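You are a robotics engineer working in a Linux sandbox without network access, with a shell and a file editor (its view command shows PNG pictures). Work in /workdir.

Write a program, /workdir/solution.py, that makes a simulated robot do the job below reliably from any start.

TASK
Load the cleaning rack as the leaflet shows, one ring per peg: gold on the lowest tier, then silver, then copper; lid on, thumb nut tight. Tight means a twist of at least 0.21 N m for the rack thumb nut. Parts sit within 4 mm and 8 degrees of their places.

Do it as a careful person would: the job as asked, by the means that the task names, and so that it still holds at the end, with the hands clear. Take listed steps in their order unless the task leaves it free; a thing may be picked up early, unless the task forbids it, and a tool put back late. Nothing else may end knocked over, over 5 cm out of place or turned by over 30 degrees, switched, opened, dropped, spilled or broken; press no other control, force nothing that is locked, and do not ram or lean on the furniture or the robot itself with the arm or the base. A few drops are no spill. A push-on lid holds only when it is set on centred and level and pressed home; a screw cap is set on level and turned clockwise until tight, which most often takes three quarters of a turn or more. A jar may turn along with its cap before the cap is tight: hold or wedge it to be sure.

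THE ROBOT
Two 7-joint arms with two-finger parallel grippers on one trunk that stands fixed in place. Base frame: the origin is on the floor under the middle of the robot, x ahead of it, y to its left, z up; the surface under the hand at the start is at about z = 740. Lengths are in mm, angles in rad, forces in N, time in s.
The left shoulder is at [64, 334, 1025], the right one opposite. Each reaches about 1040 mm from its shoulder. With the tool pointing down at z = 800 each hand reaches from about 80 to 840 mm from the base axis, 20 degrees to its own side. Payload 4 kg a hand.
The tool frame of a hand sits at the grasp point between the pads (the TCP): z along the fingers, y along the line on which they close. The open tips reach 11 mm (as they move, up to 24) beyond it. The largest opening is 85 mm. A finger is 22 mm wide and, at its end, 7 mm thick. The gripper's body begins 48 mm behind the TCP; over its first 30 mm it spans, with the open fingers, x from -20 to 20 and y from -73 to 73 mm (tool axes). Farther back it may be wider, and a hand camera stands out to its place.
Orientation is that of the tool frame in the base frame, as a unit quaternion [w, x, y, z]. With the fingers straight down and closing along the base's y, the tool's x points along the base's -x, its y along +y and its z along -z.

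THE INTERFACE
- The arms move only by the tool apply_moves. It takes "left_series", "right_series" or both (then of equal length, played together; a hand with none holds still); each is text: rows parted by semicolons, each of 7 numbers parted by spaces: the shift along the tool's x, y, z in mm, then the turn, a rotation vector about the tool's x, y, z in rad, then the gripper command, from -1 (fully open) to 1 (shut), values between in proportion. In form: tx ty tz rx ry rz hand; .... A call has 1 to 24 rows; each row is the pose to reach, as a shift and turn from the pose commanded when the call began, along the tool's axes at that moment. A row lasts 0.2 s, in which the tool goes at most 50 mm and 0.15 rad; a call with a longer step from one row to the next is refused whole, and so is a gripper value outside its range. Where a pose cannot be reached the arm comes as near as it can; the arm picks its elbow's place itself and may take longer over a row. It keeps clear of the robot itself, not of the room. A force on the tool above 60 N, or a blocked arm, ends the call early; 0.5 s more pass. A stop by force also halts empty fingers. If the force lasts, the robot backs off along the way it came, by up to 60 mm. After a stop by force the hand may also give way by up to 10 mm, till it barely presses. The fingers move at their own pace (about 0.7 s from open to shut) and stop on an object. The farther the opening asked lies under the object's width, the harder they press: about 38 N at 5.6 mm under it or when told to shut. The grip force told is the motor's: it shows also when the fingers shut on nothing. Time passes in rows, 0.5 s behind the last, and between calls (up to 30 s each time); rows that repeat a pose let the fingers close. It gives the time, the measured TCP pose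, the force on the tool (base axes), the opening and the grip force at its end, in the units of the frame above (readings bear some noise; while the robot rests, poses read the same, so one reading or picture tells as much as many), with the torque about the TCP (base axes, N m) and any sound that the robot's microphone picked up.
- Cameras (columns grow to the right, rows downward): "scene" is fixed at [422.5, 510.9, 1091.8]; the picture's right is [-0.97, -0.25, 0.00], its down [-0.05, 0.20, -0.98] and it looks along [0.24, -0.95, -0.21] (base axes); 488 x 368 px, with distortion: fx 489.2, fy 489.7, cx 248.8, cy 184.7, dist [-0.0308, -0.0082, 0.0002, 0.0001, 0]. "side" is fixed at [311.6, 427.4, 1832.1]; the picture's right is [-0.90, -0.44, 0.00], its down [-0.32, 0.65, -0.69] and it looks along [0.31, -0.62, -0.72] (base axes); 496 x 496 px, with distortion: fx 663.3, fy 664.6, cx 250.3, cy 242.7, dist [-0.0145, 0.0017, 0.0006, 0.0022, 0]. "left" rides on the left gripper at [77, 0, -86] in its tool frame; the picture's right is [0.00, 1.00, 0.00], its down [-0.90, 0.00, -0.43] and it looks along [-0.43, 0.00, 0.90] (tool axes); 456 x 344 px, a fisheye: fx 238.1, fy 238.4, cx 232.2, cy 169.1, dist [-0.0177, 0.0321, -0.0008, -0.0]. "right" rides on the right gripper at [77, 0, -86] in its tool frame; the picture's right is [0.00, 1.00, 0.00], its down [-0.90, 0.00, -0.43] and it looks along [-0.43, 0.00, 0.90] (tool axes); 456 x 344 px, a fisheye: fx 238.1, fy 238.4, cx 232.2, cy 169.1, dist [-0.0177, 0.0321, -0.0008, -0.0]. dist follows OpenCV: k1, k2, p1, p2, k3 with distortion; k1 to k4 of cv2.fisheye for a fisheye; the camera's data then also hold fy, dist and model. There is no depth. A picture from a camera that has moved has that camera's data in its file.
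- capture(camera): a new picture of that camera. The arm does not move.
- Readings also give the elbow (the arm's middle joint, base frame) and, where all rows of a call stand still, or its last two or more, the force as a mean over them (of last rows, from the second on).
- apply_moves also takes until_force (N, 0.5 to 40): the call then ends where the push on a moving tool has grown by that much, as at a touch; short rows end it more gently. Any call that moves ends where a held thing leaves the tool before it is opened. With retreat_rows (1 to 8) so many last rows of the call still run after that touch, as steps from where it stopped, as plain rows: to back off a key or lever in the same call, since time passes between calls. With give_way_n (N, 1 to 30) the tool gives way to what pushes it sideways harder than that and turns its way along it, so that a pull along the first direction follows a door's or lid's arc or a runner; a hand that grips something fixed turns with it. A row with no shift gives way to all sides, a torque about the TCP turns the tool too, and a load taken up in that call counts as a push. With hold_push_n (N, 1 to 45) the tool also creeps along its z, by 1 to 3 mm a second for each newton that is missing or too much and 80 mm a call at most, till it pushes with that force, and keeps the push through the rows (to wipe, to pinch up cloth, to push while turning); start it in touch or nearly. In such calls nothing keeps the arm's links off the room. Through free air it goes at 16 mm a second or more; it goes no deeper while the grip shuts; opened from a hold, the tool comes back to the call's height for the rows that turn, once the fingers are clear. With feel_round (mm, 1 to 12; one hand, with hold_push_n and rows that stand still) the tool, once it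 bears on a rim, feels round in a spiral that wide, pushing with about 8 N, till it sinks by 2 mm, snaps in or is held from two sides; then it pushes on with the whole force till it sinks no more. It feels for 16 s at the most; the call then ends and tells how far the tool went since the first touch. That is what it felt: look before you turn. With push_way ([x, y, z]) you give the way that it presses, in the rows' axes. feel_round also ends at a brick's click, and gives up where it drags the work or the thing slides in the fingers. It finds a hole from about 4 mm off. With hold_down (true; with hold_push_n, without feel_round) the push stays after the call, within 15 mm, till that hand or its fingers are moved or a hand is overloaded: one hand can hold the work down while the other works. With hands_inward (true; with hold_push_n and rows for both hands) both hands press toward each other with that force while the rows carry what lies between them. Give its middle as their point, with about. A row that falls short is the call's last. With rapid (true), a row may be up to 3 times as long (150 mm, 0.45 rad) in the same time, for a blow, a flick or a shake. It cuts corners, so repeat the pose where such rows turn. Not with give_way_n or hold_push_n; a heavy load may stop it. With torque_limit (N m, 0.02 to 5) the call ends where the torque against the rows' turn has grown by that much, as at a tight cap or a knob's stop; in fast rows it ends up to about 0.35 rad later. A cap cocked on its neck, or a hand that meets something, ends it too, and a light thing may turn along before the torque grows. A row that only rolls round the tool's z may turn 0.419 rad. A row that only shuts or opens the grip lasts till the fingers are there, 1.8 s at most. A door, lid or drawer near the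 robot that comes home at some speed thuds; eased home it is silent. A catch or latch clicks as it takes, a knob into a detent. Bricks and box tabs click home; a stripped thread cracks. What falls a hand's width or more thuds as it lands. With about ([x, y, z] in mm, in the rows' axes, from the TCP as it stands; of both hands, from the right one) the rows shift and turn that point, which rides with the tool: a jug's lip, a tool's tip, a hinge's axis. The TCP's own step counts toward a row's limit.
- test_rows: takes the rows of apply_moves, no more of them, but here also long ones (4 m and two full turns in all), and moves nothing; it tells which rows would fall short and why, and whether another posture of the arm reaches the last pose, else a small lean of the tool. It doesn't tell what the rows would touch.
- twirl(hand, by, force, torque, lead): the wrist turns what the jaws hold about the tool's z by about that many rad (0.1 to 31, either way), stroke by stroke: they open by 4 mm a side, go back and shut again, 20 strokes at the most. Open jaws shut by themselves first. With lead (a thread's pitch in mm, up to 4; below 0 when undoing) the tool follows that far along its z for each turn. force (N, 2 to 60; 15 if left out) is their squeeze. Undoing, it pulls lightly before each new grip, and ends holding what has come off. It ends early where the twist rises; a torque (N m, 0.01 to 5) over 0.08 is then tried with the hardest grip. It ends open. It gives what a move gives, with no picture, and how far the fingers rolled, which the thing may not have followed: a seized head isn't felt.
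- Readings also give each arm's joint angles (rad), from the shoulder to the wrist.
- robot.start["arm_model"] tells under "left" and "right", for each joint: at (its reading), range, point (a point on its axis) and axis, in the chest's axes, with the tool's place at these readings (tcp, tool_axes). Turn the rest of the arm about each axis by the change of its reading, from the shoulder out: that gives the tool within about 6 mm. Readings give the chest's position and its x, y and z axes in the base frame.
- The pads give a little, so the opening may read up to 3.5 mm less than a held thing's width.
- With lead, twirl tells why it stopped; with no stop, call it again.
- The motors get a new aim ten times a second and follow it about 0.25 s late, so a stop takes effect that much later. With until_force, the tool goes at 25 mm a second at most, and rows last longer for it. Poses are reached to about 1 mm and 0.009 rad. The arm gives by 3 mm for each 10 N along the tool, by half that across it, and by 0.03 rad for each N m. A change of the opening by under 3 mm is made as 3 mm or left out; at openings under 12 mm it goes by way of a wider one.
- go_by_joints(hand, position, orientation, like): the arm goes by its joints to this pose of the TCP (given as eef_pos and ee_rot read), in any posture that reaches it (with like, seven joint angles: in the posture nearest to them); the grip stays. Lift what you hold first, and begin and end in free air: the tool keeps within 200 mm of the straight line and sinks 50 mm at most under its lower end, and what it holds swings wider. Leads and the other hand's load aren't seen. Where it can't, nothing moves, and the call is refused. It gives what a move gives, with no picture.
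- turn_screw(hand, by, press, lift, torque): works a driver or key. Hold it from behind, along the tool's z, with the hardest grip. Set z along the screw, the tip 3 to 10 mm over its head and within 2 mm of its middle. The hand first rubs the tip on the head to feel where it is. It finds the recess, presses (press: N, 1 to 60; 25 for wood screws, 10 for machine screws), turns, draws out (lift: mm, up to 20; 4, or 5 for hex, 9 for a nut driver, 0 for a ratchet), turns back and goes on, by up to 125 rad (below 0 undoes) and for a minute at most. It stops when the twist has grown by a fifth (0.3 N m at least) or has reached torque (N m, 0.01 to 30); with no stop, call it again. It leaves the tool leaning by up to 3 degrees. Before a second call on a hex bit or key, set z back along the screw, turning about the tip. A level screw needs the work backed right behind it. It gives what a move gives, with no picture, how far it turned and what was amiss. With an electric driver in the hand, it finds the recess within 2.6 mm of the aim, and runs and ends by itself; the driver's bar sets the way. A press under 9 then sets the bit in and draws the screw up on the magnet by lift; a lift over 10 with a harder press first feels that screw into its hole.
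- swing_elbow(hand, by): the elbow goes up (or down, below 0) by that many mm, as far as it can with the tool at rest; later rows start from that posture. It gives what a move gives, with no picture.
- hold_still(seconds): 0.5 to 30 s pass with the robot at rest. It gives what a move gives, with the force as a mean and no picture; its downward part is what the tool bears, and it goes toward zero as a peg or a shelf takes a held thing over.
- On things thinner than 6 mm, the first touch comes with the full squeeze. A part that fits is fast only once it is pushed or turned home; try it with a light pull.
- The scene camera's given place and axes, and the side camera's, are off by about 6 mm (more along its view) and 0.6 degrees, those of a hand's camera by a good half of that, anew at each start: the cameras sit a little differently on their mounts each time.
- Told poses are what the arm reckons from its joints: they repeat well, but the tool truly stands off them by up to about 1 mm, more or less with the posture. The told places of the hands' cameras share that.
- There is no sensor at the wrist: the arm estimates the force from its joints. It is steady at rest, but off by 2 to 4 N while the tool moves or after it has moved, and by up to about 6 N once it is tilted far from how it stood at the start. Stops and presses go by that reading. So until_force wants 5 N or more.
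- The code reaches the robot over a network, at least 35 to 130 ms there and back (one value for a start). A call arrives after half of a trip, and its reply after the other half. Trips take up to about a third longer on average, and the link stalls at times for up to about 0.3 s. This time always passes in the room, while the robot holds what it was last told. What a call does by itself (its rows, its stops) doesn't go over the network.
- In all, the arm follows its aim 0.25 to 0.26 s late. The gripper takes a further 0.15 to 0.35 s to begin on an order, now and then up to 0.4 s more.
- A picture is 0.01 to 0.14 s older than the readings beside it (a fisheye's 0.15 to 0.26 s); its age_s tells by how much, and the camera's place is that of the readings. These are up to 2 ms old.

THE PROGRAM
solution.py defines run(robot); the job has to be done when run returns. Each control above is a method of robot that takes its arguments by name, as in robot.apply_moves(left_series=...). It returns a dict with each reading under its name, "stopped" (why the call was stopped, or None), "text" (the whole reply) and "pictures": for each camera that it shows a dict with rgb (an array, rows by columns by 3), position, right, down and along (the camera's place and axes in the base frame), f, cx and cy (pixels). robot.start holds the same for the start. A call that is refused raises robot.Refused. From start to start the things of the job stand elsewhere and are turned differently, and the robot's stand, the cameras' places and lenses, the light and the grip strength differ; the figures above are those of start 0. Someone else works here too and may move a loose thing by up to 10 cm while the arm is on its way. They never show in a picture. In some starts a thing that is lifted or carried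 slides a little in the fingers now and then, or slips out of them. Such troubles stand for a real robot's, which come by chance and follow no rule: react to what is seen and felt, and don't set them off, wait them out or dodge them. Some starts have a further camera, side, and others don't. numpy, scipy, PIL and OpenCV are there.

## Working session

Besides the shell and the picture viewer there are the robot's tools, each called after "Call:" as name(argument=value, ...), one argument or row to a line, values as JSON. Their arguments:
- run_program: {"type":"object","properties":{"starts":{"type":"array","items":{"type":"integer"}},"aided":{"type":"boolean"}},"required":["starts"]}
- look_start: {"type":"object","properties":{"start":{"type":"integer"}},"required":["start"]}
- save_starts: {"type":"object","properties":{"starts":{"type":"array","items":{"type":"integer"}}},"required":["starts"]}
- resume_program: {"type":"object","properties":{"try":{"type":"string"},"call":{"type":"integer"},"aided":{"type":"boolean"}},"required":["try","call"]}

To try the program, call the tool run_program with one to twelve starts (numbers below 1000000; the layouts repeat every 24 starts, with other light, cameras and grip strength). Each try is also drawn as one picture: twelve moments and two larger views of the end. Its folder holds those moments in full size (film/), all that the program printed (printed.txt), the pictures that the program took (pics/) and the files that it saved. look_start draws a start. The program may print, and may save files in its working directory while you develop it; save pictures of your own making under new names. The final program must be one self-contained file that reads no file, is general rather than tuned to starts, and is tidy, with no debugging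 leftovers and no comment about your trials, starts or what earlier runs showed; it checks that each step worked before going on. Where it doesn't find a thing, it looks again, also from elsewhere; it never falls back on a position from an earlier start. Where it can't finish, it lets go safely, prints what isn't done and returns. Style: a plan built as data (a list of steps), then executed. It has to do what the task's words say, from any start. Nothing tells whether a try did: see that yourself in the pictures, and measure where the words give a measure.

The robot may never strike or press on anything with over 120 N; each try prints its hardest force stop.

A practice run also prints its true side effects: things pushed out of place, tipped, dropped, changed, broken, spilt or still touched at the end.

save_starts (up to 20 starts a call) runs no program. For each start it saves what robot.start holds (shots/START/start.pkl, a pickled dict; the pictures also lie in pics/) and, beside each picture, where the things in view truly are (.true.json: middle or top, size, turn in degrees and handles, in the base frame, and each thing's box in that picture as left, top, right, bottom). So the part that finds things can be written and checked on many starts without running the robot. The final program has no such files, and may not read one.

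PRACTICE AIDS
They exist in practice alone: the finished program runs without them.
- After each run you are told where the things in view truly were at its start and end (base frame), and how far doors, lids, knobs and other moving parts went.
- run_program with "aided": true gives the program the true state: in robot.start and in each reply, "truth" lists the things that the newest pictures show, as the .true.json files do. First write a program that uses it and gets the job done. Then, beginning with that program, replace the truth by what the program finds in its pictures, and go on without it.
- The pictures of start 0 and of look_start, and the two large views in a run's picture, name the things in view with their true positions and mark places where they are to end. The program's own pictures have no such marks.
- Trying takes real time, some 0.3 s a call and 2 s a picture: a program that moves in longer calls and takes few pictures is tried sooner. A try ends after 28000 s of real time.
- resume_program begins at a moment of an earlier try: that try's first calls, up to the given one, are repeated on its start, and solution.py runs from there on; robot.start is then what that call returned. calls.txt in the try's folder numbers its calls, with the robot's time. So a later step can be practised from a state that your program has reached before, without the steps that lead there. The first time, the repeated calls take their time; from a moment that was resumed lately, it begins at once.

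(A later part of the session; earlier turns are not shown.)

```bash
cd /workdir; cat runs/026_start6/out.txt | cut -c1-200; sed -E 's/ +/ /g; s/\[ /[/g' runs/026_start6/moves.txt | awk '{print}' | sed -E 's/h -?[0-9]+ l [0-9]+ q \[[^]]* (-?[0-9]+)\]/q7 \1/' | cut -c1-130 | head -130
```

```text
    0 #356 == thumb nut tight
 1078 #518 tighten turns 6.54 tightness 0.13
 1085 #520  unwind [ -5.  16.  -3. 103.  -1.  37.   3.]
 1087 #522 inspect L 4 lid[ 727.7 -388.7  845. ] 0.76 h-0.0 t50 e[0.7 1.3 0. ] rod [-0.4 -0.4] e [1.3 0.9] free 0 nut True
 1087 #522 PRINT thumb nut tight: not yet (the check failed)
 1091 #525  unwind [ -3.  16.  -0. 103.  -2.  37.   4.]
 1106 #537  survey rack lid[ 727.1 -388.7  845. ] 1.14 h0.2 t50 e[0.1 1.3 0. ] ()
 1106 #537 recover
 1108 #539 inspect L 4 lid[ 727.2 -388.7  845. ] 0.78 h1.1 t50 e[0.2 1.3 0. ] rod [-0.4 -0.3] e [0.8 1. ] free 0 nut True
 1502 #746 tighten turns 8.59 tightness 0.20
 1509 #748  unwind [ -5.  16.  -3. 103.  -1.  37.   3.]
 1511 #750 inspect L 4 lid[ 729.6 -387.2  845. ] 0.78 h0.5 t54 e[0.6 0.8 0. ] rod [-0.4  0.1] e [0.2 0.9] free 0 nut True
 1511 #750 PRINT thumb nut tight: not yet (the check failed)
 1516 #753  unwind [ -3.  16.  -0. 102.  -2.  37.   4.]
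 1530 #765  survey rack lid[ 729.4 -387.6  845. ] 1.08 h0.2 t54 e[0.4 0.4 0. ] ()
 1530 #765 recover
 1532 #767 inspect L 4 lid[ 729.6 -387.2  845. ] 0.77 h0.2 t54 e[0.6 0.8 0. ] rod [-0.4 -0. ] e [0.1 0.8] free 0 nut True
 1844 #933 tighten turns 9.97 tightness 0.02
 1848 #935 inspect L 4 lid[ 731.1 -384.6  845. ] 0.78 h0.4 t44 e[0.1 1.4 0. ] rod [-0.4  0.1] e [0.7 1.5] free 0 nut True
 1848 #935 PRINT thumb nut tight: not yet (the check failed)
 1853 #938  unwind [ -4.  16.  -1. 103.  -2.  37.   4.]
 1868 #950  survey rack lid[ 731.  -384.7  845. ] 1.06 h0.7 t44 e[0.  1.3 0. ] ()
 1868 #950 recover
 1871 #952 inspect L 4 lid[ 731.6 -384.8  845. ] 0.78 h-0.0 t44 e[0.6 1.2 0. ] rod [-0.4  0.2] e [1.2 1.4] free 0 nut True
 2150 #1099 tighten turns 11.24 tightness 0.30
 2153 #1101 inspect L 4 lid[ 734.  -384.6  845. ] 0.78 h0.7 t16 e[1.  1.4 0. ] rod [-0.4  0.3] e [0.6 0.7] free 0 nut True
 2156 #1103 PRINT The rack is loaded and the nut took 0.30 N m.
 2156 #1103 END looks 25 cpu 14.75
 694.3 #357 tighten n 2 [668.2 -385.7 944.7] q7 27 f [0.2 0.4 0.3] mz -0.12 w 46.0 0.0 
 695.9 #358 tighten n 3 [724.3 -390.6 944.8] q7 13 f [0.9 -0.4 -0.2] mz 0.06 w 46.0 0.0 
 698.9 #359 tighten n 5 [725.2 -390.6 889.9] q7 16 f [0.1 0.6 -1.1] mz 0.13 w 46.0 0.1 {'until_force': 12} 
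 701.3 #360 tighten n 7 [725. -391.1 889.8] q7 105 f [1.1 0.8 -0.3] mz 0.15 w 46.0 0.1 
 702.9 #361 tighten n 2 [724.3 -391.4 889.9] q7 105 f [-1.7 1.4 0.4] mz 0.03 w 29.9 26.0 
 704.7 #362 tighten n 6 [724.1 -391.4 889.8] q7 105 f [-4.4 0.8 8.3] mz 0.06 w 29.9 25.7 {'hold_push_n': 8.0} 
 711.5 #363 tighten n 23 [724.6 -393.5 889. ] q7 -83 f [-5.2 -3.3 8. ] mz 0.22 w 29.9 26.0 {'hold_push_n': 8.0} 
 713.4 #364 tighten n 6 [724.4 -393.5 889. ] q7 -86 f [-4.6 -2.4 7.6] mz 0.13 w 29.9 24.9 {'hold_push_n': 8.0} 
 716.2 #365 tighten n 9 [723.9 -392.8 889. ] q7 -129 f [-5.7 -1.7 8.5] mz 0.15 w 29.9 25.3 {'hold_push_n': 8.0} 
 718.6 #366 tighten n 9 [723.9 -392.7 889. ] q7 -129 f [-5.8 -0.8 8.5] mz 0.1 w 29.9 25.6 {'hold_push_n': 8.0} 
 720.4 #367 tighten n 2 [724.1 -392.8 888.5] q7 -129 f [0. 0.3 -0.4] mz 0.26 w 44.9 0.0 
 722.8 #368 tighten n 9 [724.1 -392.8 888.5] q7 -129 f [0. 0.3 -0.3] mz 0.25 w 44.9 0.0 
 728.2 #369 tighten n 13 [725.4 -390.6 883.5] q7 109 f [-0.8 0.7 -0.3] mz 0.27 w 44.9 0.1 
 729.6 #370 tighten n 2 [724.2 -391.2 884.2] q7 109 f [-3.2 0.1 0.4] mz 0.19 w 30.4 25.9 
 731.4 #371 tighten n 6 [724.1 -391.2 884.1] q7 109 f [-6.4 0. 8.1] mz 0.23 w 30.4 25.5 {'hold_push_n': 8.0} 
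 738.2 #372 tighten n 23 [725.2 -393. 883.4] q7 -80 f [-3.4 -1.6 7.2] mz -0.02 w 30.4 26.3 {'hold_push_n': 8.0} 
 741.2 #373 tighten n 10 [724.3 -393. 883. ] q7 -128 f [-4.4 -0.8 7.9] mz -0.1 w 30.4 25.8 {'hold_push_n': 8.0} 
 743.6 #374 tighten n 9 [724.5 -392.8 883. ] q7 -128 f [-4.3 -0.9 7.6] mz -0.07 w 30.4 26.1 {'hold_push_n': 8.0} 
 745.9 #375 tighten n 2 [724.1 -392.9 882.9] q7 -128 f [0.3 0.2 -0.8] mz -0.07 w 44.9 0.2 
 748.3 #376 tighten n 9 [724.1 -392.8 882.9] q7 -128 f [0.3 0.2 -0.7] mz -0.07 w 44.9 0.0 
 753.5 #377 tighten n 13 [724.9 -390.3 882.5] q7 116 f [-0.2 1.2 -0.9] mz 0.18 w 44.9 0.0 
 754.9 #378 tighten n 2 [724.5 -391.2 882.6] q7 116 f [-2.1 -0.1 0. ] mz 0.16 w 29.9 26.1 
 756.7 #379 tighten n 6 [724.5 -391.3 882.6] q7 116 f [-5.5 -0.4 8.3] mz 0.19 w 29.9 26.2 {'hold_push_n': 8.0} 
 763.5 #380 tighten n 23 [725.5 -392.5 881.7] q7 -72 f [-2.6 -2.5 8. ] mz 0.01 w 29.7 26.1 {'hold_push_n': 8.0} 
 766.7 #381 tighten n 11 [724.8 -392.4 881.4] q7 -127 f [-5.4 -2. 7.8] mz -0.1 w 29.7 26.1 {'hold_push_n': 8.0} 
 769.1 #382 tighten n 9 [724.9 -392.4 881.3] q7 -127 f [-5.4 -2.2 8. ] mz -0.11 w 29.7 26.0 {'hold_push_n': 8.0} 
 771.0 #383 tighten n 2 [724.9 -392.4 881.4] q7 -127 f [-1. 0.6 -0.5] mz -0.13 w 45.5 0.0 
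 773.4 #384 tighten n 9 [724.9 -392.4 881.4] q7 -127 f [-1. 0.6 -0.6] mz -0.14 w 45.5 0.0 
 778.5 #385 tighten n 13 [725.2 -391.1 883. ] q7 115 f [0.1 -0.4 0.9] mz 0.01 w 45.5 0.0 
 780.2 #386 tighten n 2 [724.9 -391.4 883. ] q7 115 f [-0.9 -0.3 0.7] mz 0.0 w 30.4 25.6 
 782.0 #387 tighten n 6 [724.9 -391.4 882.9] q7 115 f [-3.1 -0.9 8.5] mz -0.02 w 30.4 26.3 {'hold_push_n': 8.0} 
 788.8 #388 tighten n 23 [725.5 -392.2 882.1] q7 -74 f [-2.9 -0.1 8. ] mz 0.07 w 30.4 25.8 {'hold_push_n': 8.0} 
 791.9 #389 tighten n 11 [725.1 -391.9 881.7] q7 -128 f [-3.5 -0.5 8.8] mz 0.11 w 30.4 25.9 {'hold_push_n': 8.0} 
 794.3 #390 tighten n 9 [725.2 -391.9 881.7] q7 -128 f [-0.9 -0.6 6.9] mz 0.1 w 30.4 25.9 {'hold_push_n': 8.0} 
 796.4 #391 tighten n 2 [725.1 -391.9 881.8] q7 -128 f [1. 0.3 0. ] mz 0.12 w 44.9 0.0 
 798.8 #392 tighten n 9 [725.1 -391.9 881.7] q7 -128 f [0.9 0.3 -0.1] mz 0.12 w 44.9 0.0 
 804.0 #393 tighten n 13 [725.2 -391.6 883.9] q7 118 f [-0.2 0.6 -0.3] mz 0.16 w 44.9 0.1 
 805.4 #394 tighten n 2 [725. -391.1 883.9] q7 118 f [-1.8 -0.6 0.8] mz 0.18 w 29.9 25.4 
 807.2 #395 tighten n 6 [725. -391.1 883.8] q7 117 f [-2.7 -0.3 8.2] mz 0.14 w 29.9 25.7 {'hold_push_n': 8.0} 
 814.0 #396 tighten n 23 [726. -392.6 882.9] q7 -71 f [-0.9 -2.2 7.9] mz 0.06 w 29.7 24.9 {'hold_push_n': 8.0} 
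 817.2 #397 tighten n 11 [725.1 -391.9 882.7] q7 -127 f [-4.2 -1. 7.5] mz 0.08 w 29.7 25.8 {'hold_push_n': 8.0} 
 819.6 #398 tighten n 9 [725.1 -391.9 882.7] q7 -127 f [-4.5 -0.9 8.8] mz 0.05 w 29.7 25.8 {'hold_push_n': 8.0} 
 821.9 #399 tighten n 2 [725. -391.9 882.7] q7 -127 f [0.4 0.1 0. ] mz 0.04 w 44.9 0.1 
 824.3 #400 tighten n 9 [725. -391.9 882.7] q7 -127 f [0.5 0.2 0.1] mz 0.04 w 44.9 0.1 
 829.6 #401 tighten n 13 [724.8 -390.8 883.3] q7 116 f [-0.4 0.4 0.4] mz 0.09 w 44.9 0.1 
 831.2 #402 tighten n 2 [725. -390.9 883.4] q7 116 f [-0.5 0.7 0.5] mz 0.06 w 30.4 25.8 
 833.1 #403 tighten n 6 [725. -390.9 883.3] q7 116 f [-2.2 0.6 8. ] mz 0.02 w 30.4 25.7 {'hold_push_n': 8.0} 
 839.9 #404 tighten n 23 [726.2 -392.3 882.4] q7 -72 f [-1.6 -1.3 8.8] mz -0.07 w 30.4 25.9 {'hold_push_n': 8.0} 
 843.1 #405 tighten n 11 [725.1 -392.1 882.1] q7 -127 f [-4.3 -0.2 8.4] mz -0.03 w 30.4 25.6 {'hold_push_n': 8.0} 
 845.5 #406 tighten n 9 [725.1 -392.1 882. ] q7 -128 f [-4. -0.3 7.9] mz -0.04 w 30.4 25.8 {'hold_push_n': 8.0} 
 847.3 #407 tighten n 2 [725. -392.1 882.1] q7 -127 f [0.1 0.5 -0.3] mz -0.04 w 44.9 0.1 
 849.7 #408 tighten n 9 [725. -392.1 882.1] q7 -127 f [0.1 0.4 -0.4] mz -0.05 w 44.9 0.0 
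 854.9 #409 tighten n 13 [724.8 -390.6 882.6] q7 114 f [-0.5 0.3 1. ] mz 0.05 w 44.9 0.2 
 856.5 #410 tighten n 2 [725.2 -390.4 882.3] q7 114 f [0.9 0.9 0.5] mz 0.14 w 29.9 25.5 
 858.3 #411 tighten n 6 [725.2 -390.3 882.3] q7 114 f [-1.5 0.8 7.7] mz 0.11 w 29.9 25.8 {'hold_push_n': 8.0} 
 865.1 #412 tighten n 23 [726. -392.3 881.5] q7 -74 f [-2.2 1.2 9.1] mz -0.05 w 29.7 26.1 {'hold_push_n': 8.0} 
 868.2 #413 tighten n 11 [725.1 -392. 881.1] q7 -127 f [-2.4 0.2 8.6] mz 0.06 w 29.7 25.9 {'hold_push_n': 8.0} 
 870.7 #414 tighten n 9 [725.3 -392. 881.1] q7 -127 f [-3.5 0.5 7.8] mz 0.05 w 29.7 25.8 {'hold_push_n': 8.0} 
 872.5 #415 tighten n 2 [725.1 -392. 881. ] q7 -127 f [-0.2 0.7 1.3] mz 0.06 w 45.5 0.1 
 874.9 #416 tighten n 9 [725.1 -392. 881.1] q7 -127 f [-0.3 0.6 1.2] mz 0.06 w 45.5 0.2 
 880.1 #417 tighten n 13 [725. -391. 883.8] q7 117 f [-0.8 1. -0.6] mz 0.07 w 45.5 0.1 
 881.5 #418 tighten n 2 [725. -390.7 884.7] q7 116 f [0.4 0.3 -0.2] mz 0.11 w 30.4 25.5 
 883.3 #419 tighten n 6 [725.1 -390.7 884.7] q7 116 f [-2.7 0.2 7.7] mz 0.08 w 30.4 25.7 {'hold_push_n': 8.0} 
 889.9 #420 tighten n 22 [726.3 -392.1 883.8] q7 -60 f [1.7 -1.7 8.5] mz -0.1 w 30.4 25.5 {'hold_push_n': 8.0} 
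 891.7 #421 tighten n 6 [726.1 -392.2 883.8] q7 -69 f [2.1 -1.2 7.6] mz 0.13 w 30.4 26.1 {'hold_push_n': 8.0} 
 893.6 #422 tighten n 6 [726. -392.2 883.7] q7 -78 f [-1.4 -0.6 8.2] mz -0.06 w 30.4 25.6 {'hold_push_n': 8.0} 
 895.4 #423 tighten n 6 [725.9 -392.2 883.7] q7 -87 f [-0.7 0. 7.4] mz 0.03 w 30.4 25.6 {'hold_push_n': 8.0} 
 897.3 #424 tighten n 6 [725.7 -392.1 883.6] q7 -96 f [-2.6 0.2 8. ] mz -0.06 w 30.4 25.7 {'hold_push_n': 8.0} 
 899.1 #425 tighten n 6 [725.6 -392.1 883.5] q7 -105 f [-2.9 0.2 8.4] mz 0.01 w 30.4 25.9 {'hold_push_n': 8.0} 
 901.0 #426 tighten n 6 [725.4 -392. 883.4] q7 -114 f [-1.6 0.1 8.4] mz 0.24 w 30.4 26.4 {'hold_push_n': 8.0} 
 902.8 #427 tighten n 6 [725.4 -391.9 883.4] q7 -117 f [-1.2 0. 8.1] mz -0.07 w 30.4 25.8 {'hold_push_n': 8.0} 
 904.7 #428 tighten n 6 [725.3 -391.8 883.3] q7 -126 f [-1.4 0.1 8.6] mz -0.09 w 30.4 26.0 {'hold_push_n': 8.0} 
 907.1 #429 tighten n 9 [725.3 -391.8 883.3] q7 -126 f [-0.8 0.1 7.1] mz -0.08 w 30.4 25.4 {'hold_push_n': 8.0} 
 908.9 #430 tighten n 2 [725.3 -391.8 883.3] q7 -126 f [0.1 1. 0.3] mz -0.1 w 44.9 0.0 
 911.3 #431 tighten n 9 [725.3 -391.8 883.3] q7 -126 f [0.3 1. 0.4] mz -0.11 w 44.9 0.0 
 916.5 #432 tighten n 13 [725.1 -390.5 883.3] q7 114 f [0. 0.4 -0.4] mz 0.02 w 44.9 0.0 
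 918.1 #433 tighten n 2 [725.3 -390.3 883.3] q7 114 f [0.4 0.4 -0.4] mz -0.02 w 29.9 25.2 
 919.9 #434 tighten n 6 [725.3 -390.3 883.3] q7 114 f [-1.2 0.2 7.3] mz -0.06 w 29.9 25.4 {'hold_push_n': 8.0} 
 921.8 #435 tighten n 6 [725.5 -390.1 883.2] q7 104 f [-1.8 0.4 7.9] mz 0.08 w 29.9 26.0 {'hold_push_n': 8.0} 
 923.6 #436 tighten n 6 [725.5 -390.1 883.2] q7 101 f [-2.5 2.6 7.6] mz 0.04 w 29.9 25.8 {'hold_push_n': 8.0} 
 925.5 #437 tighten n 6 [725.9 -390.3 883.1] q7 92 f [-0.8 2.1 8.1] mz 0.0 w 29.7 25.8 {'hold_push_n': 8.0} 
 927.3 #438 tighten n 6 [726. -390.2 883. ] q7 82 f [2. 1. 7.2] mz 0.04 w 29.7 25.8 {'hold_push_n': 8.0} 
 929.2 #439 tighten n 6 [726.2 -390.2 882.9] q7 73 f [0.9 1.2 7.9] mz 0.07 w 29.7 26.0 {'hold_push_n': 8.0} 
 931.0 #440 tighten n 6 [726.3 -390.2 882.9] q7 69 f [1.2 2.2 8. ] mz 0.07 w 29.7 25.9 {'hold_push_n': 8.0} 
 932.8 #441 tighten n 6 [726.4 -390.2 882.9] q7 66 f [0.1 2. 8.1] mz 0.0 w 29.7 26.5 {'hold_push_n': 8.0} 
 934.6 #442 tighten n 6 [726.6 -390.2 883. ] q7 57 f [0. 1.5 7.8] mz 0.02 w 29.7 25.5 {'hold_push_n': 8.0} 
 936.5 #443 tighten n 6 [726.8 -390.3 882.9] q7 48 f [1.5 0.4 7.2] mz 0.08 w 29.7 25.8 {'hold_push_n': 8.0} 
 938.3 #444 tighten n 6 [726.8 -390.4 882.9] q7 45 f [2. 1.2 7.7] mz 0.13 w 29.7 25.9 {'hold_push_n': 8.0} 
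 940.1 #445 tighten n 6 [726.9 -390.5 882.9] q7 41 f [1.2 2.4 7.4] mz 0.19 w 29.7 26.0 {'hold_push_n': 8.0} 
 942.0 #446 tighten n 6 [726.9 -390.5 882.9] q7 38 f [1.5 3. 8.8] mz 0.02 w 29.7 25.9 {'hold_push_n': 8.0} 
 943.8 #447 tighten n 6 [727. -390.7 882.9] q7 29 f [3. 1.3 8.3] mz 0.06 w 29.7 25.1 {'hold_push_n': 8.0} 
 945.6 #448 tighten n 6 [727.1 -390.7 882.9] q7 25 f [1.3 -0.5 8.3] mz 0.06 w 29.7 25.7 {'hold_push_n': 8.0} 
 947.4 #449 tighten n 6 [726.9 -390.8 882.8] q7 22 f [1.7 0.7 8.3] mz -0.01 w 29.7 26.0 {'hold_push_n': 8.0} 
 949.3 #450 tighten n 6 [726.9 -391. 882.8] q7 13 f [0.9 -0.5 8.3] mz 0.2 w 29.7 26.0 {'hold_push_n': 8.0} 
 951.1 #451 tighten n 6 [726.9 -391.1 882.8] q7 10 f [0.8 0.5 9. ] mz 0.13 w 29.7 25.8 {'hold_push_n': 8.0} 
 952.9 #452 tighten n 6 [726.9 -391.1 882.8] q7 6 f [0.4 0.9 8.7] mz 0.16 w 29.7 25.9 {'hold_push_n': 8.0} 
 954.7 #453 tighten n 6 [726.9 -391.2 882.8] q7 4 f [0.3 -0.1 7.7] mz -0.01 w 29.7 25.9 {'hold_push_n': 8.0} 
 957.1 #454 tighten n 9 [726.9 -391.2 882.8] q7 3 f [0.4 -0.2 7.6] mz -0.07 w 29.7 25.8 {'hold_push_n': 8.0} 
 959.0 #455 tighten n 2 [726.9 -391.2 882.8] q7 3 f [-0.7 -0.2 -0.1] mz -0.12 w 44.9 0.0 
 961.4 #456 tighten n 9 [726.9 -391.2 882.8] q7 3 f [-0.9 0.1 -0.2] mz -0.13 w 44.9 0.0 
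 964.4 #457 tighten n 7 [725.5 -391.3 882.3] q7 127 f [1. 0.1 -0.4] mz -0.12 w 44.9 0.1 
 966.3 #458 tighten n 2 [725.4 -391.2 882.1] q7 127 f [0.1 -0.4 -1.1] mz -0.11 w 30.4 25.6 
 968.1 #459 tighten n 6 [725.5 -391.1 882.1] q7 127 f [-2.1 -0.3 7.2] mz -0.13 w 30.4 25.4 {'hold_push_n': 8.0} 
 970.0 #460 tighten n 6 [725.6 -391.1 882. ] q7 117 f [-0.7 0. 7. ] mz 0.01 w 30.4 25.8 {'hold_push_n': 8.0} 
 971.8 #461 tighten n 6 [725.7 -391. 881.5] q7 114 f [-1.1 -0.5 8.4] mz 0.26 w 30.4 25.7 {'hold_push_n': 8.0} 
 974.2 #462 tighten n 9 [725.7 -391. 881.5] q7 114 f [-0.9 -0.5 7.9] mz 0.17 w 30.4 25.7 {'hold_push_n': 8.0} 
 976.2 #463 tighten n 2 [725.7 -391.1 881.5] q7 114 f [0.3 0. -0.7] mz 0.14 w 44.9 0.1 
 978.6 #464 tighten n 9 [725.7 -391. 881.5] q7 114 f [0. 0.1 -0.8] mz 0.13 w 44.9 0.0 
 979.8 #465 tighten n 2 [725.4 -390.5 882.4] q7 130 f [0.3 0.7 0.2] mz 0.05 w 44.9 0.1 
 981.2 #466 tighten n 2 [725.1 -390.6 882.2] q7 130 f [-0.8 -0.3 0.4] mz 0.04 w 30.4 25.8 
 983.0 #467 tighten n 6 [725. -390.6 882.2] q7 130 f [-1.6 -0.3 7.7] mz 0.05 w 30.4 25.9 {'hold_push_n': 8.0} 
 984.8 #468 tighten n 6 [725.5 -391.2 881.8] q7 120 f [0.4 -0.8 7.1] mz 0.08 w 29.7 25.9 {'hold_push_n': 8.0} 
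 986.7 #469 tighten n 6 [725.6 -391.1 881.4] q7 111 f [1.4 -0.3 7.7] mz 0.28 w 29.9 26.0 {'hold_push_n': 8.0} 
 988.5 #470 tighten n 6 [725.6 -390.9 881.4] q7 108 f [-0.2 -0.5 8.1] mz 0.03 w 29.9 26.2 {'hold_push_n': 8.0} 
 990.4 #471 tighten n 6 [725.7 -390.6 880.3] q7 99 f [-1.4 -0.9 8.1] mz 0.07 w 29.9 25.5 {'hold_push_n': 8.0} 
 992.2 #472 tighten n 6 [726.1 -389.9 879.5] q7 89 f [-1.7 0.1 8.3] mz 0.02 w 29.9 26.1 {'hold_push_n': 8.0} 
 994.1 #473 tighten n 6 [726. -390. 878.6] q7 80 f [-0.5 -0.3 7.9] mz 0.15 w 30.4 25.6 {'hold_push_n': 8.0} 
 996.0 #474 tighten n 6 [726.3 -390. 877.5] q7 71 f [-0.6 1.4 8.5] mz 0.16 w 29.9 26.0 {'hold_push_n': 8.0} 
 997.8 #475 tighten n 6 [726.3 -390.1 877.2] q7 68 f [0.2 1.1 7.9] mz 0.21 w 29.7 25.2 {'hold_push_n': 8.0} 
 999.6 #476 tighten n 6 [726.4 -390.2 877. ] q7 65 f [-0.3 0.3 8.1] mz 0.25 w 29.9 25.6 {'hold_push_n': 8.0} 
1001.4 #477 tighten n 6 [726.6 -389.9 876.8] q7 61 f [-1.1 0.1 7.5] mz 0.21 w 29.9 25.8 {'hold_push_n': 8.0} 
1003.2 #478 tighten n 6 [726.7 -389.8 876.5] q7 58 f [-0.5 0.1 7.8] mz 0.01 w 29.9 25.9 {'hold_push_n': 8.0} 
1005.0 #479 tighten n 6 [726.7 -390.1 874.9] q7 48 f [-0.2 -1.1 7.9] mz 0.25 w 29.9 25.7 {'hold_push_n': 8.0} 
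1007.5 #480 tighten n 9 [726.8 -390.1 874.9] q7 48 f [-0.3 -1.1 8.7] mz 0.22 w 29.9 25.5 {'hold_push_n': 8.0} 
1009.3 #481 tighten n 2 [726.8 -390. 874.8] q7 48 f [0.2 -1.3 -0.5] mz 0.08 w 45.5 0.1 
1011.7 #482 tighten n 9 [726.8 -390.1 874.9] q7 48 f [0.1 -1.2 -0.6] mz 0.09 w 45.5 0.1 
1014.0 #483 tighten n 5 [724.9 -390.4 883.9] q7 128 f [0.4 1.1 -0.2] mz -0.03 w 45.5 0.1 
1015.6 #484 tighten n 2 [724.9 -390.3 883.8] q7 128 f [0.5 0.9 -0.3] mz -0.06 w 29.9 25.5 
1017.4 #485 tighten n 6 [724.9 -390.2 883.7] q7 128 f [-0.6 1.3 7.3] mz -0.05 w 29.9 25.6 {'hold_push_n': 8.0} 
1019.2 #486 tighten n 6 [725.5 -390.6 883. ] q7 119 f [-2.7 0.5 8.7] mz 0.1 w 30.4 26.1 {'hold_push_n': 8.0} 
```

```bash
cd /workdir; ls runs | tail -30 | tr '\n' ' '; ls runs/022_start6; grep -n "tighten" runs/022_start6/moves.txt | sed -E 's/ +/ /g; s/\[ /[/g' | sed -E 's/h -?[0-9]+ l [0-9]+ q \[[^]]* (-?[0-9]+)\]/q7 \1/' | cut -c1-130 | head -80
```

```text
015_start10 015_start2 015_start30 015_start31 016_start2 017_start2 018_start2 019_start10 020_start0 020_start3 021_start1 021_start13 021_start15 021_start17 021_start21 021_start4 021_start5 021_start7 022_start1 022_start10 022_start11 022_start2 022_start21 022_start6 022_start8 022_start9 023_start10 024_start10 025_start10 026_start6 calls.txt
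film
film.png
looks.pkl
moves.txt
out.txt
pics
printed.txt
solution.py
states.pkl
264: 694.4 #357 tighten n 2 [668.1 -385.7 944.6] q7 27 f [0.2 0.4 0.1] mz -0.12 w 46.0 0.1 
265: 696.0 #358 tighten n 3 [724.3 -390.8 944.8] q7 13 f [-0.2 -0.2 -0.4] mz 0.03 w 46.0 0.0 
266: 699.0 #359 tighten n 5 [725. -390. 890.1] q7 16 f [0.3 0.6 -1. ] mz 0.09 w 46.0 0.0 {'until_force': 12} 
267: 701.2 #360 tighten n 6 [725. -390.5 889.2] q7 105 f [0.5 1.2 -0.6] mz 0.14 w 46.0 0.0 
268: 703.1 #361 tighten n 2 [724.3 -391.4 890.1] q7 105 f [-2.1 0.5 0. ] mz -0.03 w 29.7 25.9 
269: 704.5 #362 tighten n 4 [724.2 -391.4 890. ] q7 105 f [-4.8 0.8 7.7] mz -0.01 w 29.9 25.9 {'hold_push_n': 8} 
270: 711.2 #363 tighten n 21 [724.4 -393.2 888.8] q7 -116 f [-5.4 -2.3 7.6] mz 0.08 w 29.7 26.0 {'hold_push_n': 8} 
271: 712.2 #364 tighten n 2 [724.3 -392.9 888.7] q7 -131 f [-5.1 -2.2 6.9] mz 0.06 w 29.7 26.0 {'hold_push_n': 8} 
272: 714.5 #365 tighten n 2 [723.7 -393.2 888.4] q7 -131 f [0.3 0.2 -0.1] mz 0.12 w 44.9 0.1 
273: 719.6 #366 tighten n 12 [725.1 -390.4 883.8] q7 109 f [1.6 -0.3 -0.3] mz 0.21 w 44.9 0.1 
274: 721.0 #367 tighten n 2 [724.6 -391.1 884. ] q7 109 f [-0.8 -0.2 -0.3] mz 0.19 w 29.9 26.0 
275: 722.4 #368 tighten n 4 [724.2 -391.3 883.8] q7 109 f [-4.4 -0.9 9.9] mz 0.11 w 29.9 25.5 {'hold_push_n': 8} 
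276: 729.3 #369 tighten n 21 [724.3 -393.5 882.8] q7 -116 f [-4.8 -2.8 8.3] mz 0.12 w 29.9 26.2 {'hold_push_n': 8} 
277: 730.3 #370 tighten n 2 [724.4 -393. 882.8] q7 -131 f [-4.6 -1.6 5.9] mz 0.06 w 29.9 25.1 {'hold_push_n': 8} 
278: 732.2 #371 tighten n 2 [724.8 -393. 882.8] q7 -131 f [-0.2 1.7 1.1] mz 0.27 w 44.9 0.1 
279: 737.2 #372 tighten n 12 [725.1 -390. 884.5] q7 115 f [-0.3 1.1 0.1] mz -0.03 w 44.9 0.1 
280: 738.8 #373 tighten n 2 [724.4 -391.4 884.3] q7 115 f [-2.5 -0.1 0.1] mz 0.07 w 29.9 25.8 
281: 740.2 #374 tighten n 4 [724.4 -391.4 884.2] q7 115 f [-6.2 -0.3 8.1] mz 0.13 w 29.9 26.1 {'hold_push_n': 8} 
282: 747.2 #375 tighten n 22 [724.5 -393.5 883. ] q7 -116 f [-4.3 -1.4 7.2] mz 0.12 w 29.9 26.4 {'hold_push_n': 8} 
283: 748.2 #376 tighten n 2 [724.2 -393.1 883. ] q7 -131 f [-3.4 -3.4 6.9] mz 0.04 w 29.9 25.9 {'hold_push_n': 8} 
284: 750.1 #377 tighten n 2 [724.1 -393.2 883.1] q7 -131 f [0.2 -0.5 -0.9] mz 0.03 w 45.5 0.1 
285: 755.1 #378 tighten n 12 [725.2 -390.7 883.5] q7 114 f [-0.9 0.7 -1.5] mz 0.0 w 45.5 0.1 
286: 756.7 #379 tighten n 2 [724.4 -391.2 883.8] q7 114 f [-2.9 0. -0.3] mz 0.09 w 29.9 26.3 
287: 758.1 #380 tighten n 4 [724.1 -391.4 883.7] q7 114 f [-5. -0.2 7.9] mz 0.07 w 29.9 25.7 {'hold_push_n': 8} 
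288: 765.1 #381 tighten n 22 [724.8 -393.4 882.8] q7 -117 f [-4.4 -2.1 7.6] mz 0.05 w 29.9 25.6 {'hold_push_n': 8} 
289: 766.2 #382 tighten n 2 [724.5 -393.1 882.7] q7 -131 f [-4.9 -2.8 7.6] mz 0.1 w 29.9 26.1 {'hold_push_n': 8} 
290: 768.0 #383 tighten n 2 [724.4 -393.2 882.7] q7 -131 f [-0.7 0. -0.4] mz 0.07 w 45.5 0.0 
291: 773.1 #384 tighten n 12 [725.5 -390.7 883.2] q7 118 f [-0.1 -1.2 0.9] mz -0.11 w 45.5 0.0 
292: 774.5 #385 tighten n 2 [724.9 -391.7 884. ] q7 118 f [-1.2 -3.4 0.8] mz -0.09 w 30.4 26.1 
293: 775.9 #386 tighten n 4 [724.8 -391.8 883.9] q7 118 f [-2.2 -3.4 7.3] mz -0.07 w 30.4 25.6 {'hold_push_n': 8} 
294: 782.9 #387 tighten n 22 [725. -392.9 882.7] q7 -116 f [-4.9 -2.4 8.1] mz 0.19 w 30.4 25.9 {'hold_push_n': 8} 
295: 783.9 #388 tighten n 2 [724.8 -392.7 882.6] q7 -131 f [-4.9 -2.2 9.1] mz 0.14 w 30.4 25.5 {'hold_push_n': 8} 
296: 786.1 #389 tighten n 2 [724.8 -392.8 882.7] q7 -130 f [0.3 0.3 0.3] mz 0.13 w 44.9 0.0 
297: 791.2 #390 tighten n 12 [725.3 -391. 883.4] q7 115 f [0.9 0.3 0.1] mz 0.04 w 44.9 0.0 
298: 792.6 #391 tighten n 2 [724.8 -391.3 882.9] q7 115 f [-1.2 -0.5 0.1] mz 0.05 w 29.9 25.9 
299: 794.0 #392 tighten n 4 [724.8 -391.3 882.9] q7 115 f [-2.8 -1.3 7.8] mz 0.07 w 29.9 26.0 {'hold_push_n': 8} 
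300: 801.0 #393 tighten n 22 [725.2 -392.8 882. ] q7 -116 f [-4.9 -4.2 7.1] mz 0.05 w 29.9 25.8 {'hold_push_n': 8} 
301: 802.0 #394 tighten n 2 [724.9 -392.6 881.9] q7 -131 f [-3.9 -2.7 7.6] mz 0.17 w 29.9 25.6 {'hold_push_n': 8} 
302: 803.8 #395 tighten n 2 [724.8 -392.6 881.9] q7 -131 f [0.2 -0.8 0. ] mz 0.16 w 44.9 0.0 
303: 808.9 #396 tighten n 12 [725.6 -390.4 883.3] q7 116 f [0.5 -0.2 -0.5] mz 0.04 w 44.9 0.0 
304: 810.5 #397 tighten n 2 [724.8 -390.8 883.2] q7 116 f [-0.4 -0.7 -1. ] mz -0.11 w 29.9 26.0 
305: 811.9 #398 tighten n 4 [724.7 -390.8 883.2] q7 116 f [-2.9 -1.5 8.2] mz -0.11 w 29.9 26.1 {'hold_push_n': 8} 
306: 818.9 #399 tighten n 22 [725.1 -393.1 882.1] q7 -116 f [-4.5 -1.4 9.2] mz 0.12 w 29.9 26.1 {'hold_push_n': 8} 
307: 819.9 #400 tighten n 2 [724.8 -392.9 882. ] q7 -131 f [-4.4 -1.9 7. ] mz 0.25 w 29.9 26.2 {'hold_push_n': 8} 
308: 821.7 #401 tighten n 2 [724.7 -392.9 882. ] q7 -131 f [0.3 0.1 -0.9] mz 0.19 w 44.9 0.1 
309: 826.8 #402 tighten n 12 [725.1 -390.6 884. ] q7 114 f [1. -0.2 -0.9] mz -0.1 w 44.9 0.1 
310: 828.2 #403 tighten n 2 [724.8 -390.9 884. ] q7 114 f [0.1 -0.4 -0.1] mz -0.09 w 30.4 26.5 
311: 829.6 #404 tighten n 4 [724.8 -390.8 884. ] q7 114 f [-0.9 -0.6 7.8] mz -0.1 w 30.4 25.8 {'hold_push_n': 8} 
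312: 834.6 #405 tighten n 15 [726.8 -392.7 883. ] q7 -42 f [-0.8 -1.5 7.2] mz 0.16 w 30.4 25.6 {'hold_push_n': 8} 
313: 835.4 #406 tighten n 1 [726.7 -392.8 882.9] q7 -51 f [0.3 -2.2 7.5] mz 0.07 w 30.4 25.6 {'hold_push_n': 8} 
314: 836.3 #407 tighten n 1 [726.4 -392.9 882.8] q7 -60 f [0.3 -2.8 8. ] mz 0.08 w 30.4 25.1 {'hold_push_n': 8} 
315: 837.2 #408 tighten n 1 [726.3 -393.1 882.9] q7 -69 f [-1.4 -2.8 8.6] mz 0.17 w 30.4 25.5 {'hold_push_n': 8} 
316: 838.0 #409 tighten n 1 [726.1 -393.1 882.8] q7 -78 f [-0.4 -2.2 8. ] mz 0.26 w 30.4 25.6 {'hold_push_n': 8} 
317: 838.9 #410 tighten n 1 [726.1 -393.1 882.8] q7 -80 f [-2.9 -2.6 7.3] mz 0.09 w 30.4 25.9 {'hold_push_n': 8} 
318: 839.8 #411 tighten n 1 [725.9 -393.1 882.7] q7 -89 f [-3.2 -2.8 6.5] mz 0.22 w 30.4 25.4 {'hold_push_n': 8} 
319: 840.6 #412 tighten n 1 [725.7 -393.1 882.7] q7 -98 f [-4.2 -1.6 8.5] mz 0.17 w 30.4 25.0 {'hold_push_n': 8} 
320: 841.5 #413 tighten n 1 [725.6 -393.1 882.7] q7 -100 f [-3.1 -2.1 8.1] mz 0.1 w 30.4 25.9 {'hold_push_n': 8} 
321: 842.3 #414 tighten n 1 [725.4 -393. 882.6] q7 -109 f [-4.3 -2.6 9. ] mz 0.18 w 30.4 25.7 {'hold_push_n': 8} 
322: 843.2 #415 tighten n 1 [725.2 -392.8 882.6] q7 -118 f [-2.9 -2.6 6.8] mz 0.15 w 30.4 25.8 {'hold_push_n': 8} 
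323: 844.0 #416 tighten n 1 [725.4 -392.6 882.6] q7 -127 f [-5.2 -2. 8.6] mz 0.11 w 30.4 25.2 {'hold_push_n': 8} 
324: 846.3 #417 tighten n 2 [725.1 -392.5 882.4] q7 -127 f [0.2 -0.6 -0.8] mz 0.11 w 44.9 0.2 
325: 851.4 #418 tighten n 12 [725.3 -390.9 883.4] q7 116 f [-0.5 -0.3 0. ] mz -0.15 w 44.9 0.0 
326: 853.0 #419 tighten n 2 [725.1 -390.9 883.3] q7 116 f [-1.4 -0.4 0.1] mz -0.05 w 29.7 25.3 
327: 854.5 #420 tighten n 4 [725.1 -390.8 883.3] q7 116 f [-3. -0.3 9.3] mz -0.07 w 29.7 26.0 {'hold_push_n': 8} 
328: 855.3 #421 tighten n 1 [725.3 -390.7 883.3] q7 106 f [-0.8 0.3 8.1] mz 0.13 w 29.7 25.5 {'hold_push_n': 8} 
329: 856.2 #422 tighten n 1 [725.5 -390.5 883.3] q7 97 f [-1.9 -0.2 7.5] mz 0.04 w 29.7 25.8 {'hold_push_n': 8} 
330: 857.0 #423 tighten n 1 [725.7 -390.5 883.2] q7 88 f [-2.6 0.8 6.7] mz 0.19 w 29.7 25.5 {'hold_push_n': 8} 
331: 857.9 #424 tighten n 1 [726.1 -390.4 883.2] q7 78 f [1. -1. 9.2] mz 0.09 w 29.7 25.9 {'hold_push_n': 8} 
332: 858.8 #425 tighten n 1 [726.3 -390.4 883.1] q7 69 f [0.4 -0.4 7.3] mz -0.02 w 29.7 25.8 {'hold_push_n': 8} 
333: 859.6 #426 tighten n 1 [726.5 -390.5 883.1] q7 60 f [0.7 -0.6 8.9] mz -0.02 w 29.7 25.7 {'hold_push_n': 8} 
334: 860.5 #427 tighten n 1 [726.4 -390.6 883.1] q7 51 f [1.3 -0.8 6.6] mz 0.03 w 29.7 26.0 {'hold_push_n': 8} 
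335: 861.3 #428 tighten n 1 [726.6 -390.7 883. ] q7 42 f [-2. -0.4 7.9] mz 0.21 w 29.7 25.8 {'hold_push_n': 8} 
336: 862.2 #429 tighten n 1 [726.7 -390.9 883. ] q7 32 f [2.2 -1.5 9. ] mz 0.1 w 29.7 26.2 {'hold_push_n': 8} 
337: 863.0 #430 tighten n 1 [726.8 -391. 883. ] q7 24 f [0.9 0.2 6.5] mz 0.56 w 29.7 25.3 {'hold_push_n': 8} 
338: 863.9 #431 tighten n 1 [726.8 -391.1 883. ] q7 22 f [0.4 -0.6 8.1] mz 0.36 w 29.7 25.4 {'hold_push_n': 8} 
339: 864.7 #432 tighten n 1 [726.8 -391.1 883. ] q7 20 f [0.3 -1.3 7.7] mz 0.37 w 29.7 26.0 {'hold_push_n': 8} 
340: 865.5 #433 tighten n 1 [726.8 -391.1 882.9] q7 18 f [1. -2.6 8.8] mz 0.43 w 29.7 25.7 {'hold_push_n': 8} 
341: 867.3 #434 tighten n 2 [726.8 -391.1 882.9] q7 18 f [0.3 -1.3 0.1] mz 0.11 w 45.5 0.0 
342: 869.3 #435 tighten n 3 [725.6 -390.8 937.4] q7 20 f [0.1 0. 0.9] mz -0.02 w 45.5 0.1 
343: 870.3 #436 tighten n 2 [726.2 -391.7 945.1] q7 21 f [0. 0.3 0. ] mz 0.05 w 45.5 0.0 
```

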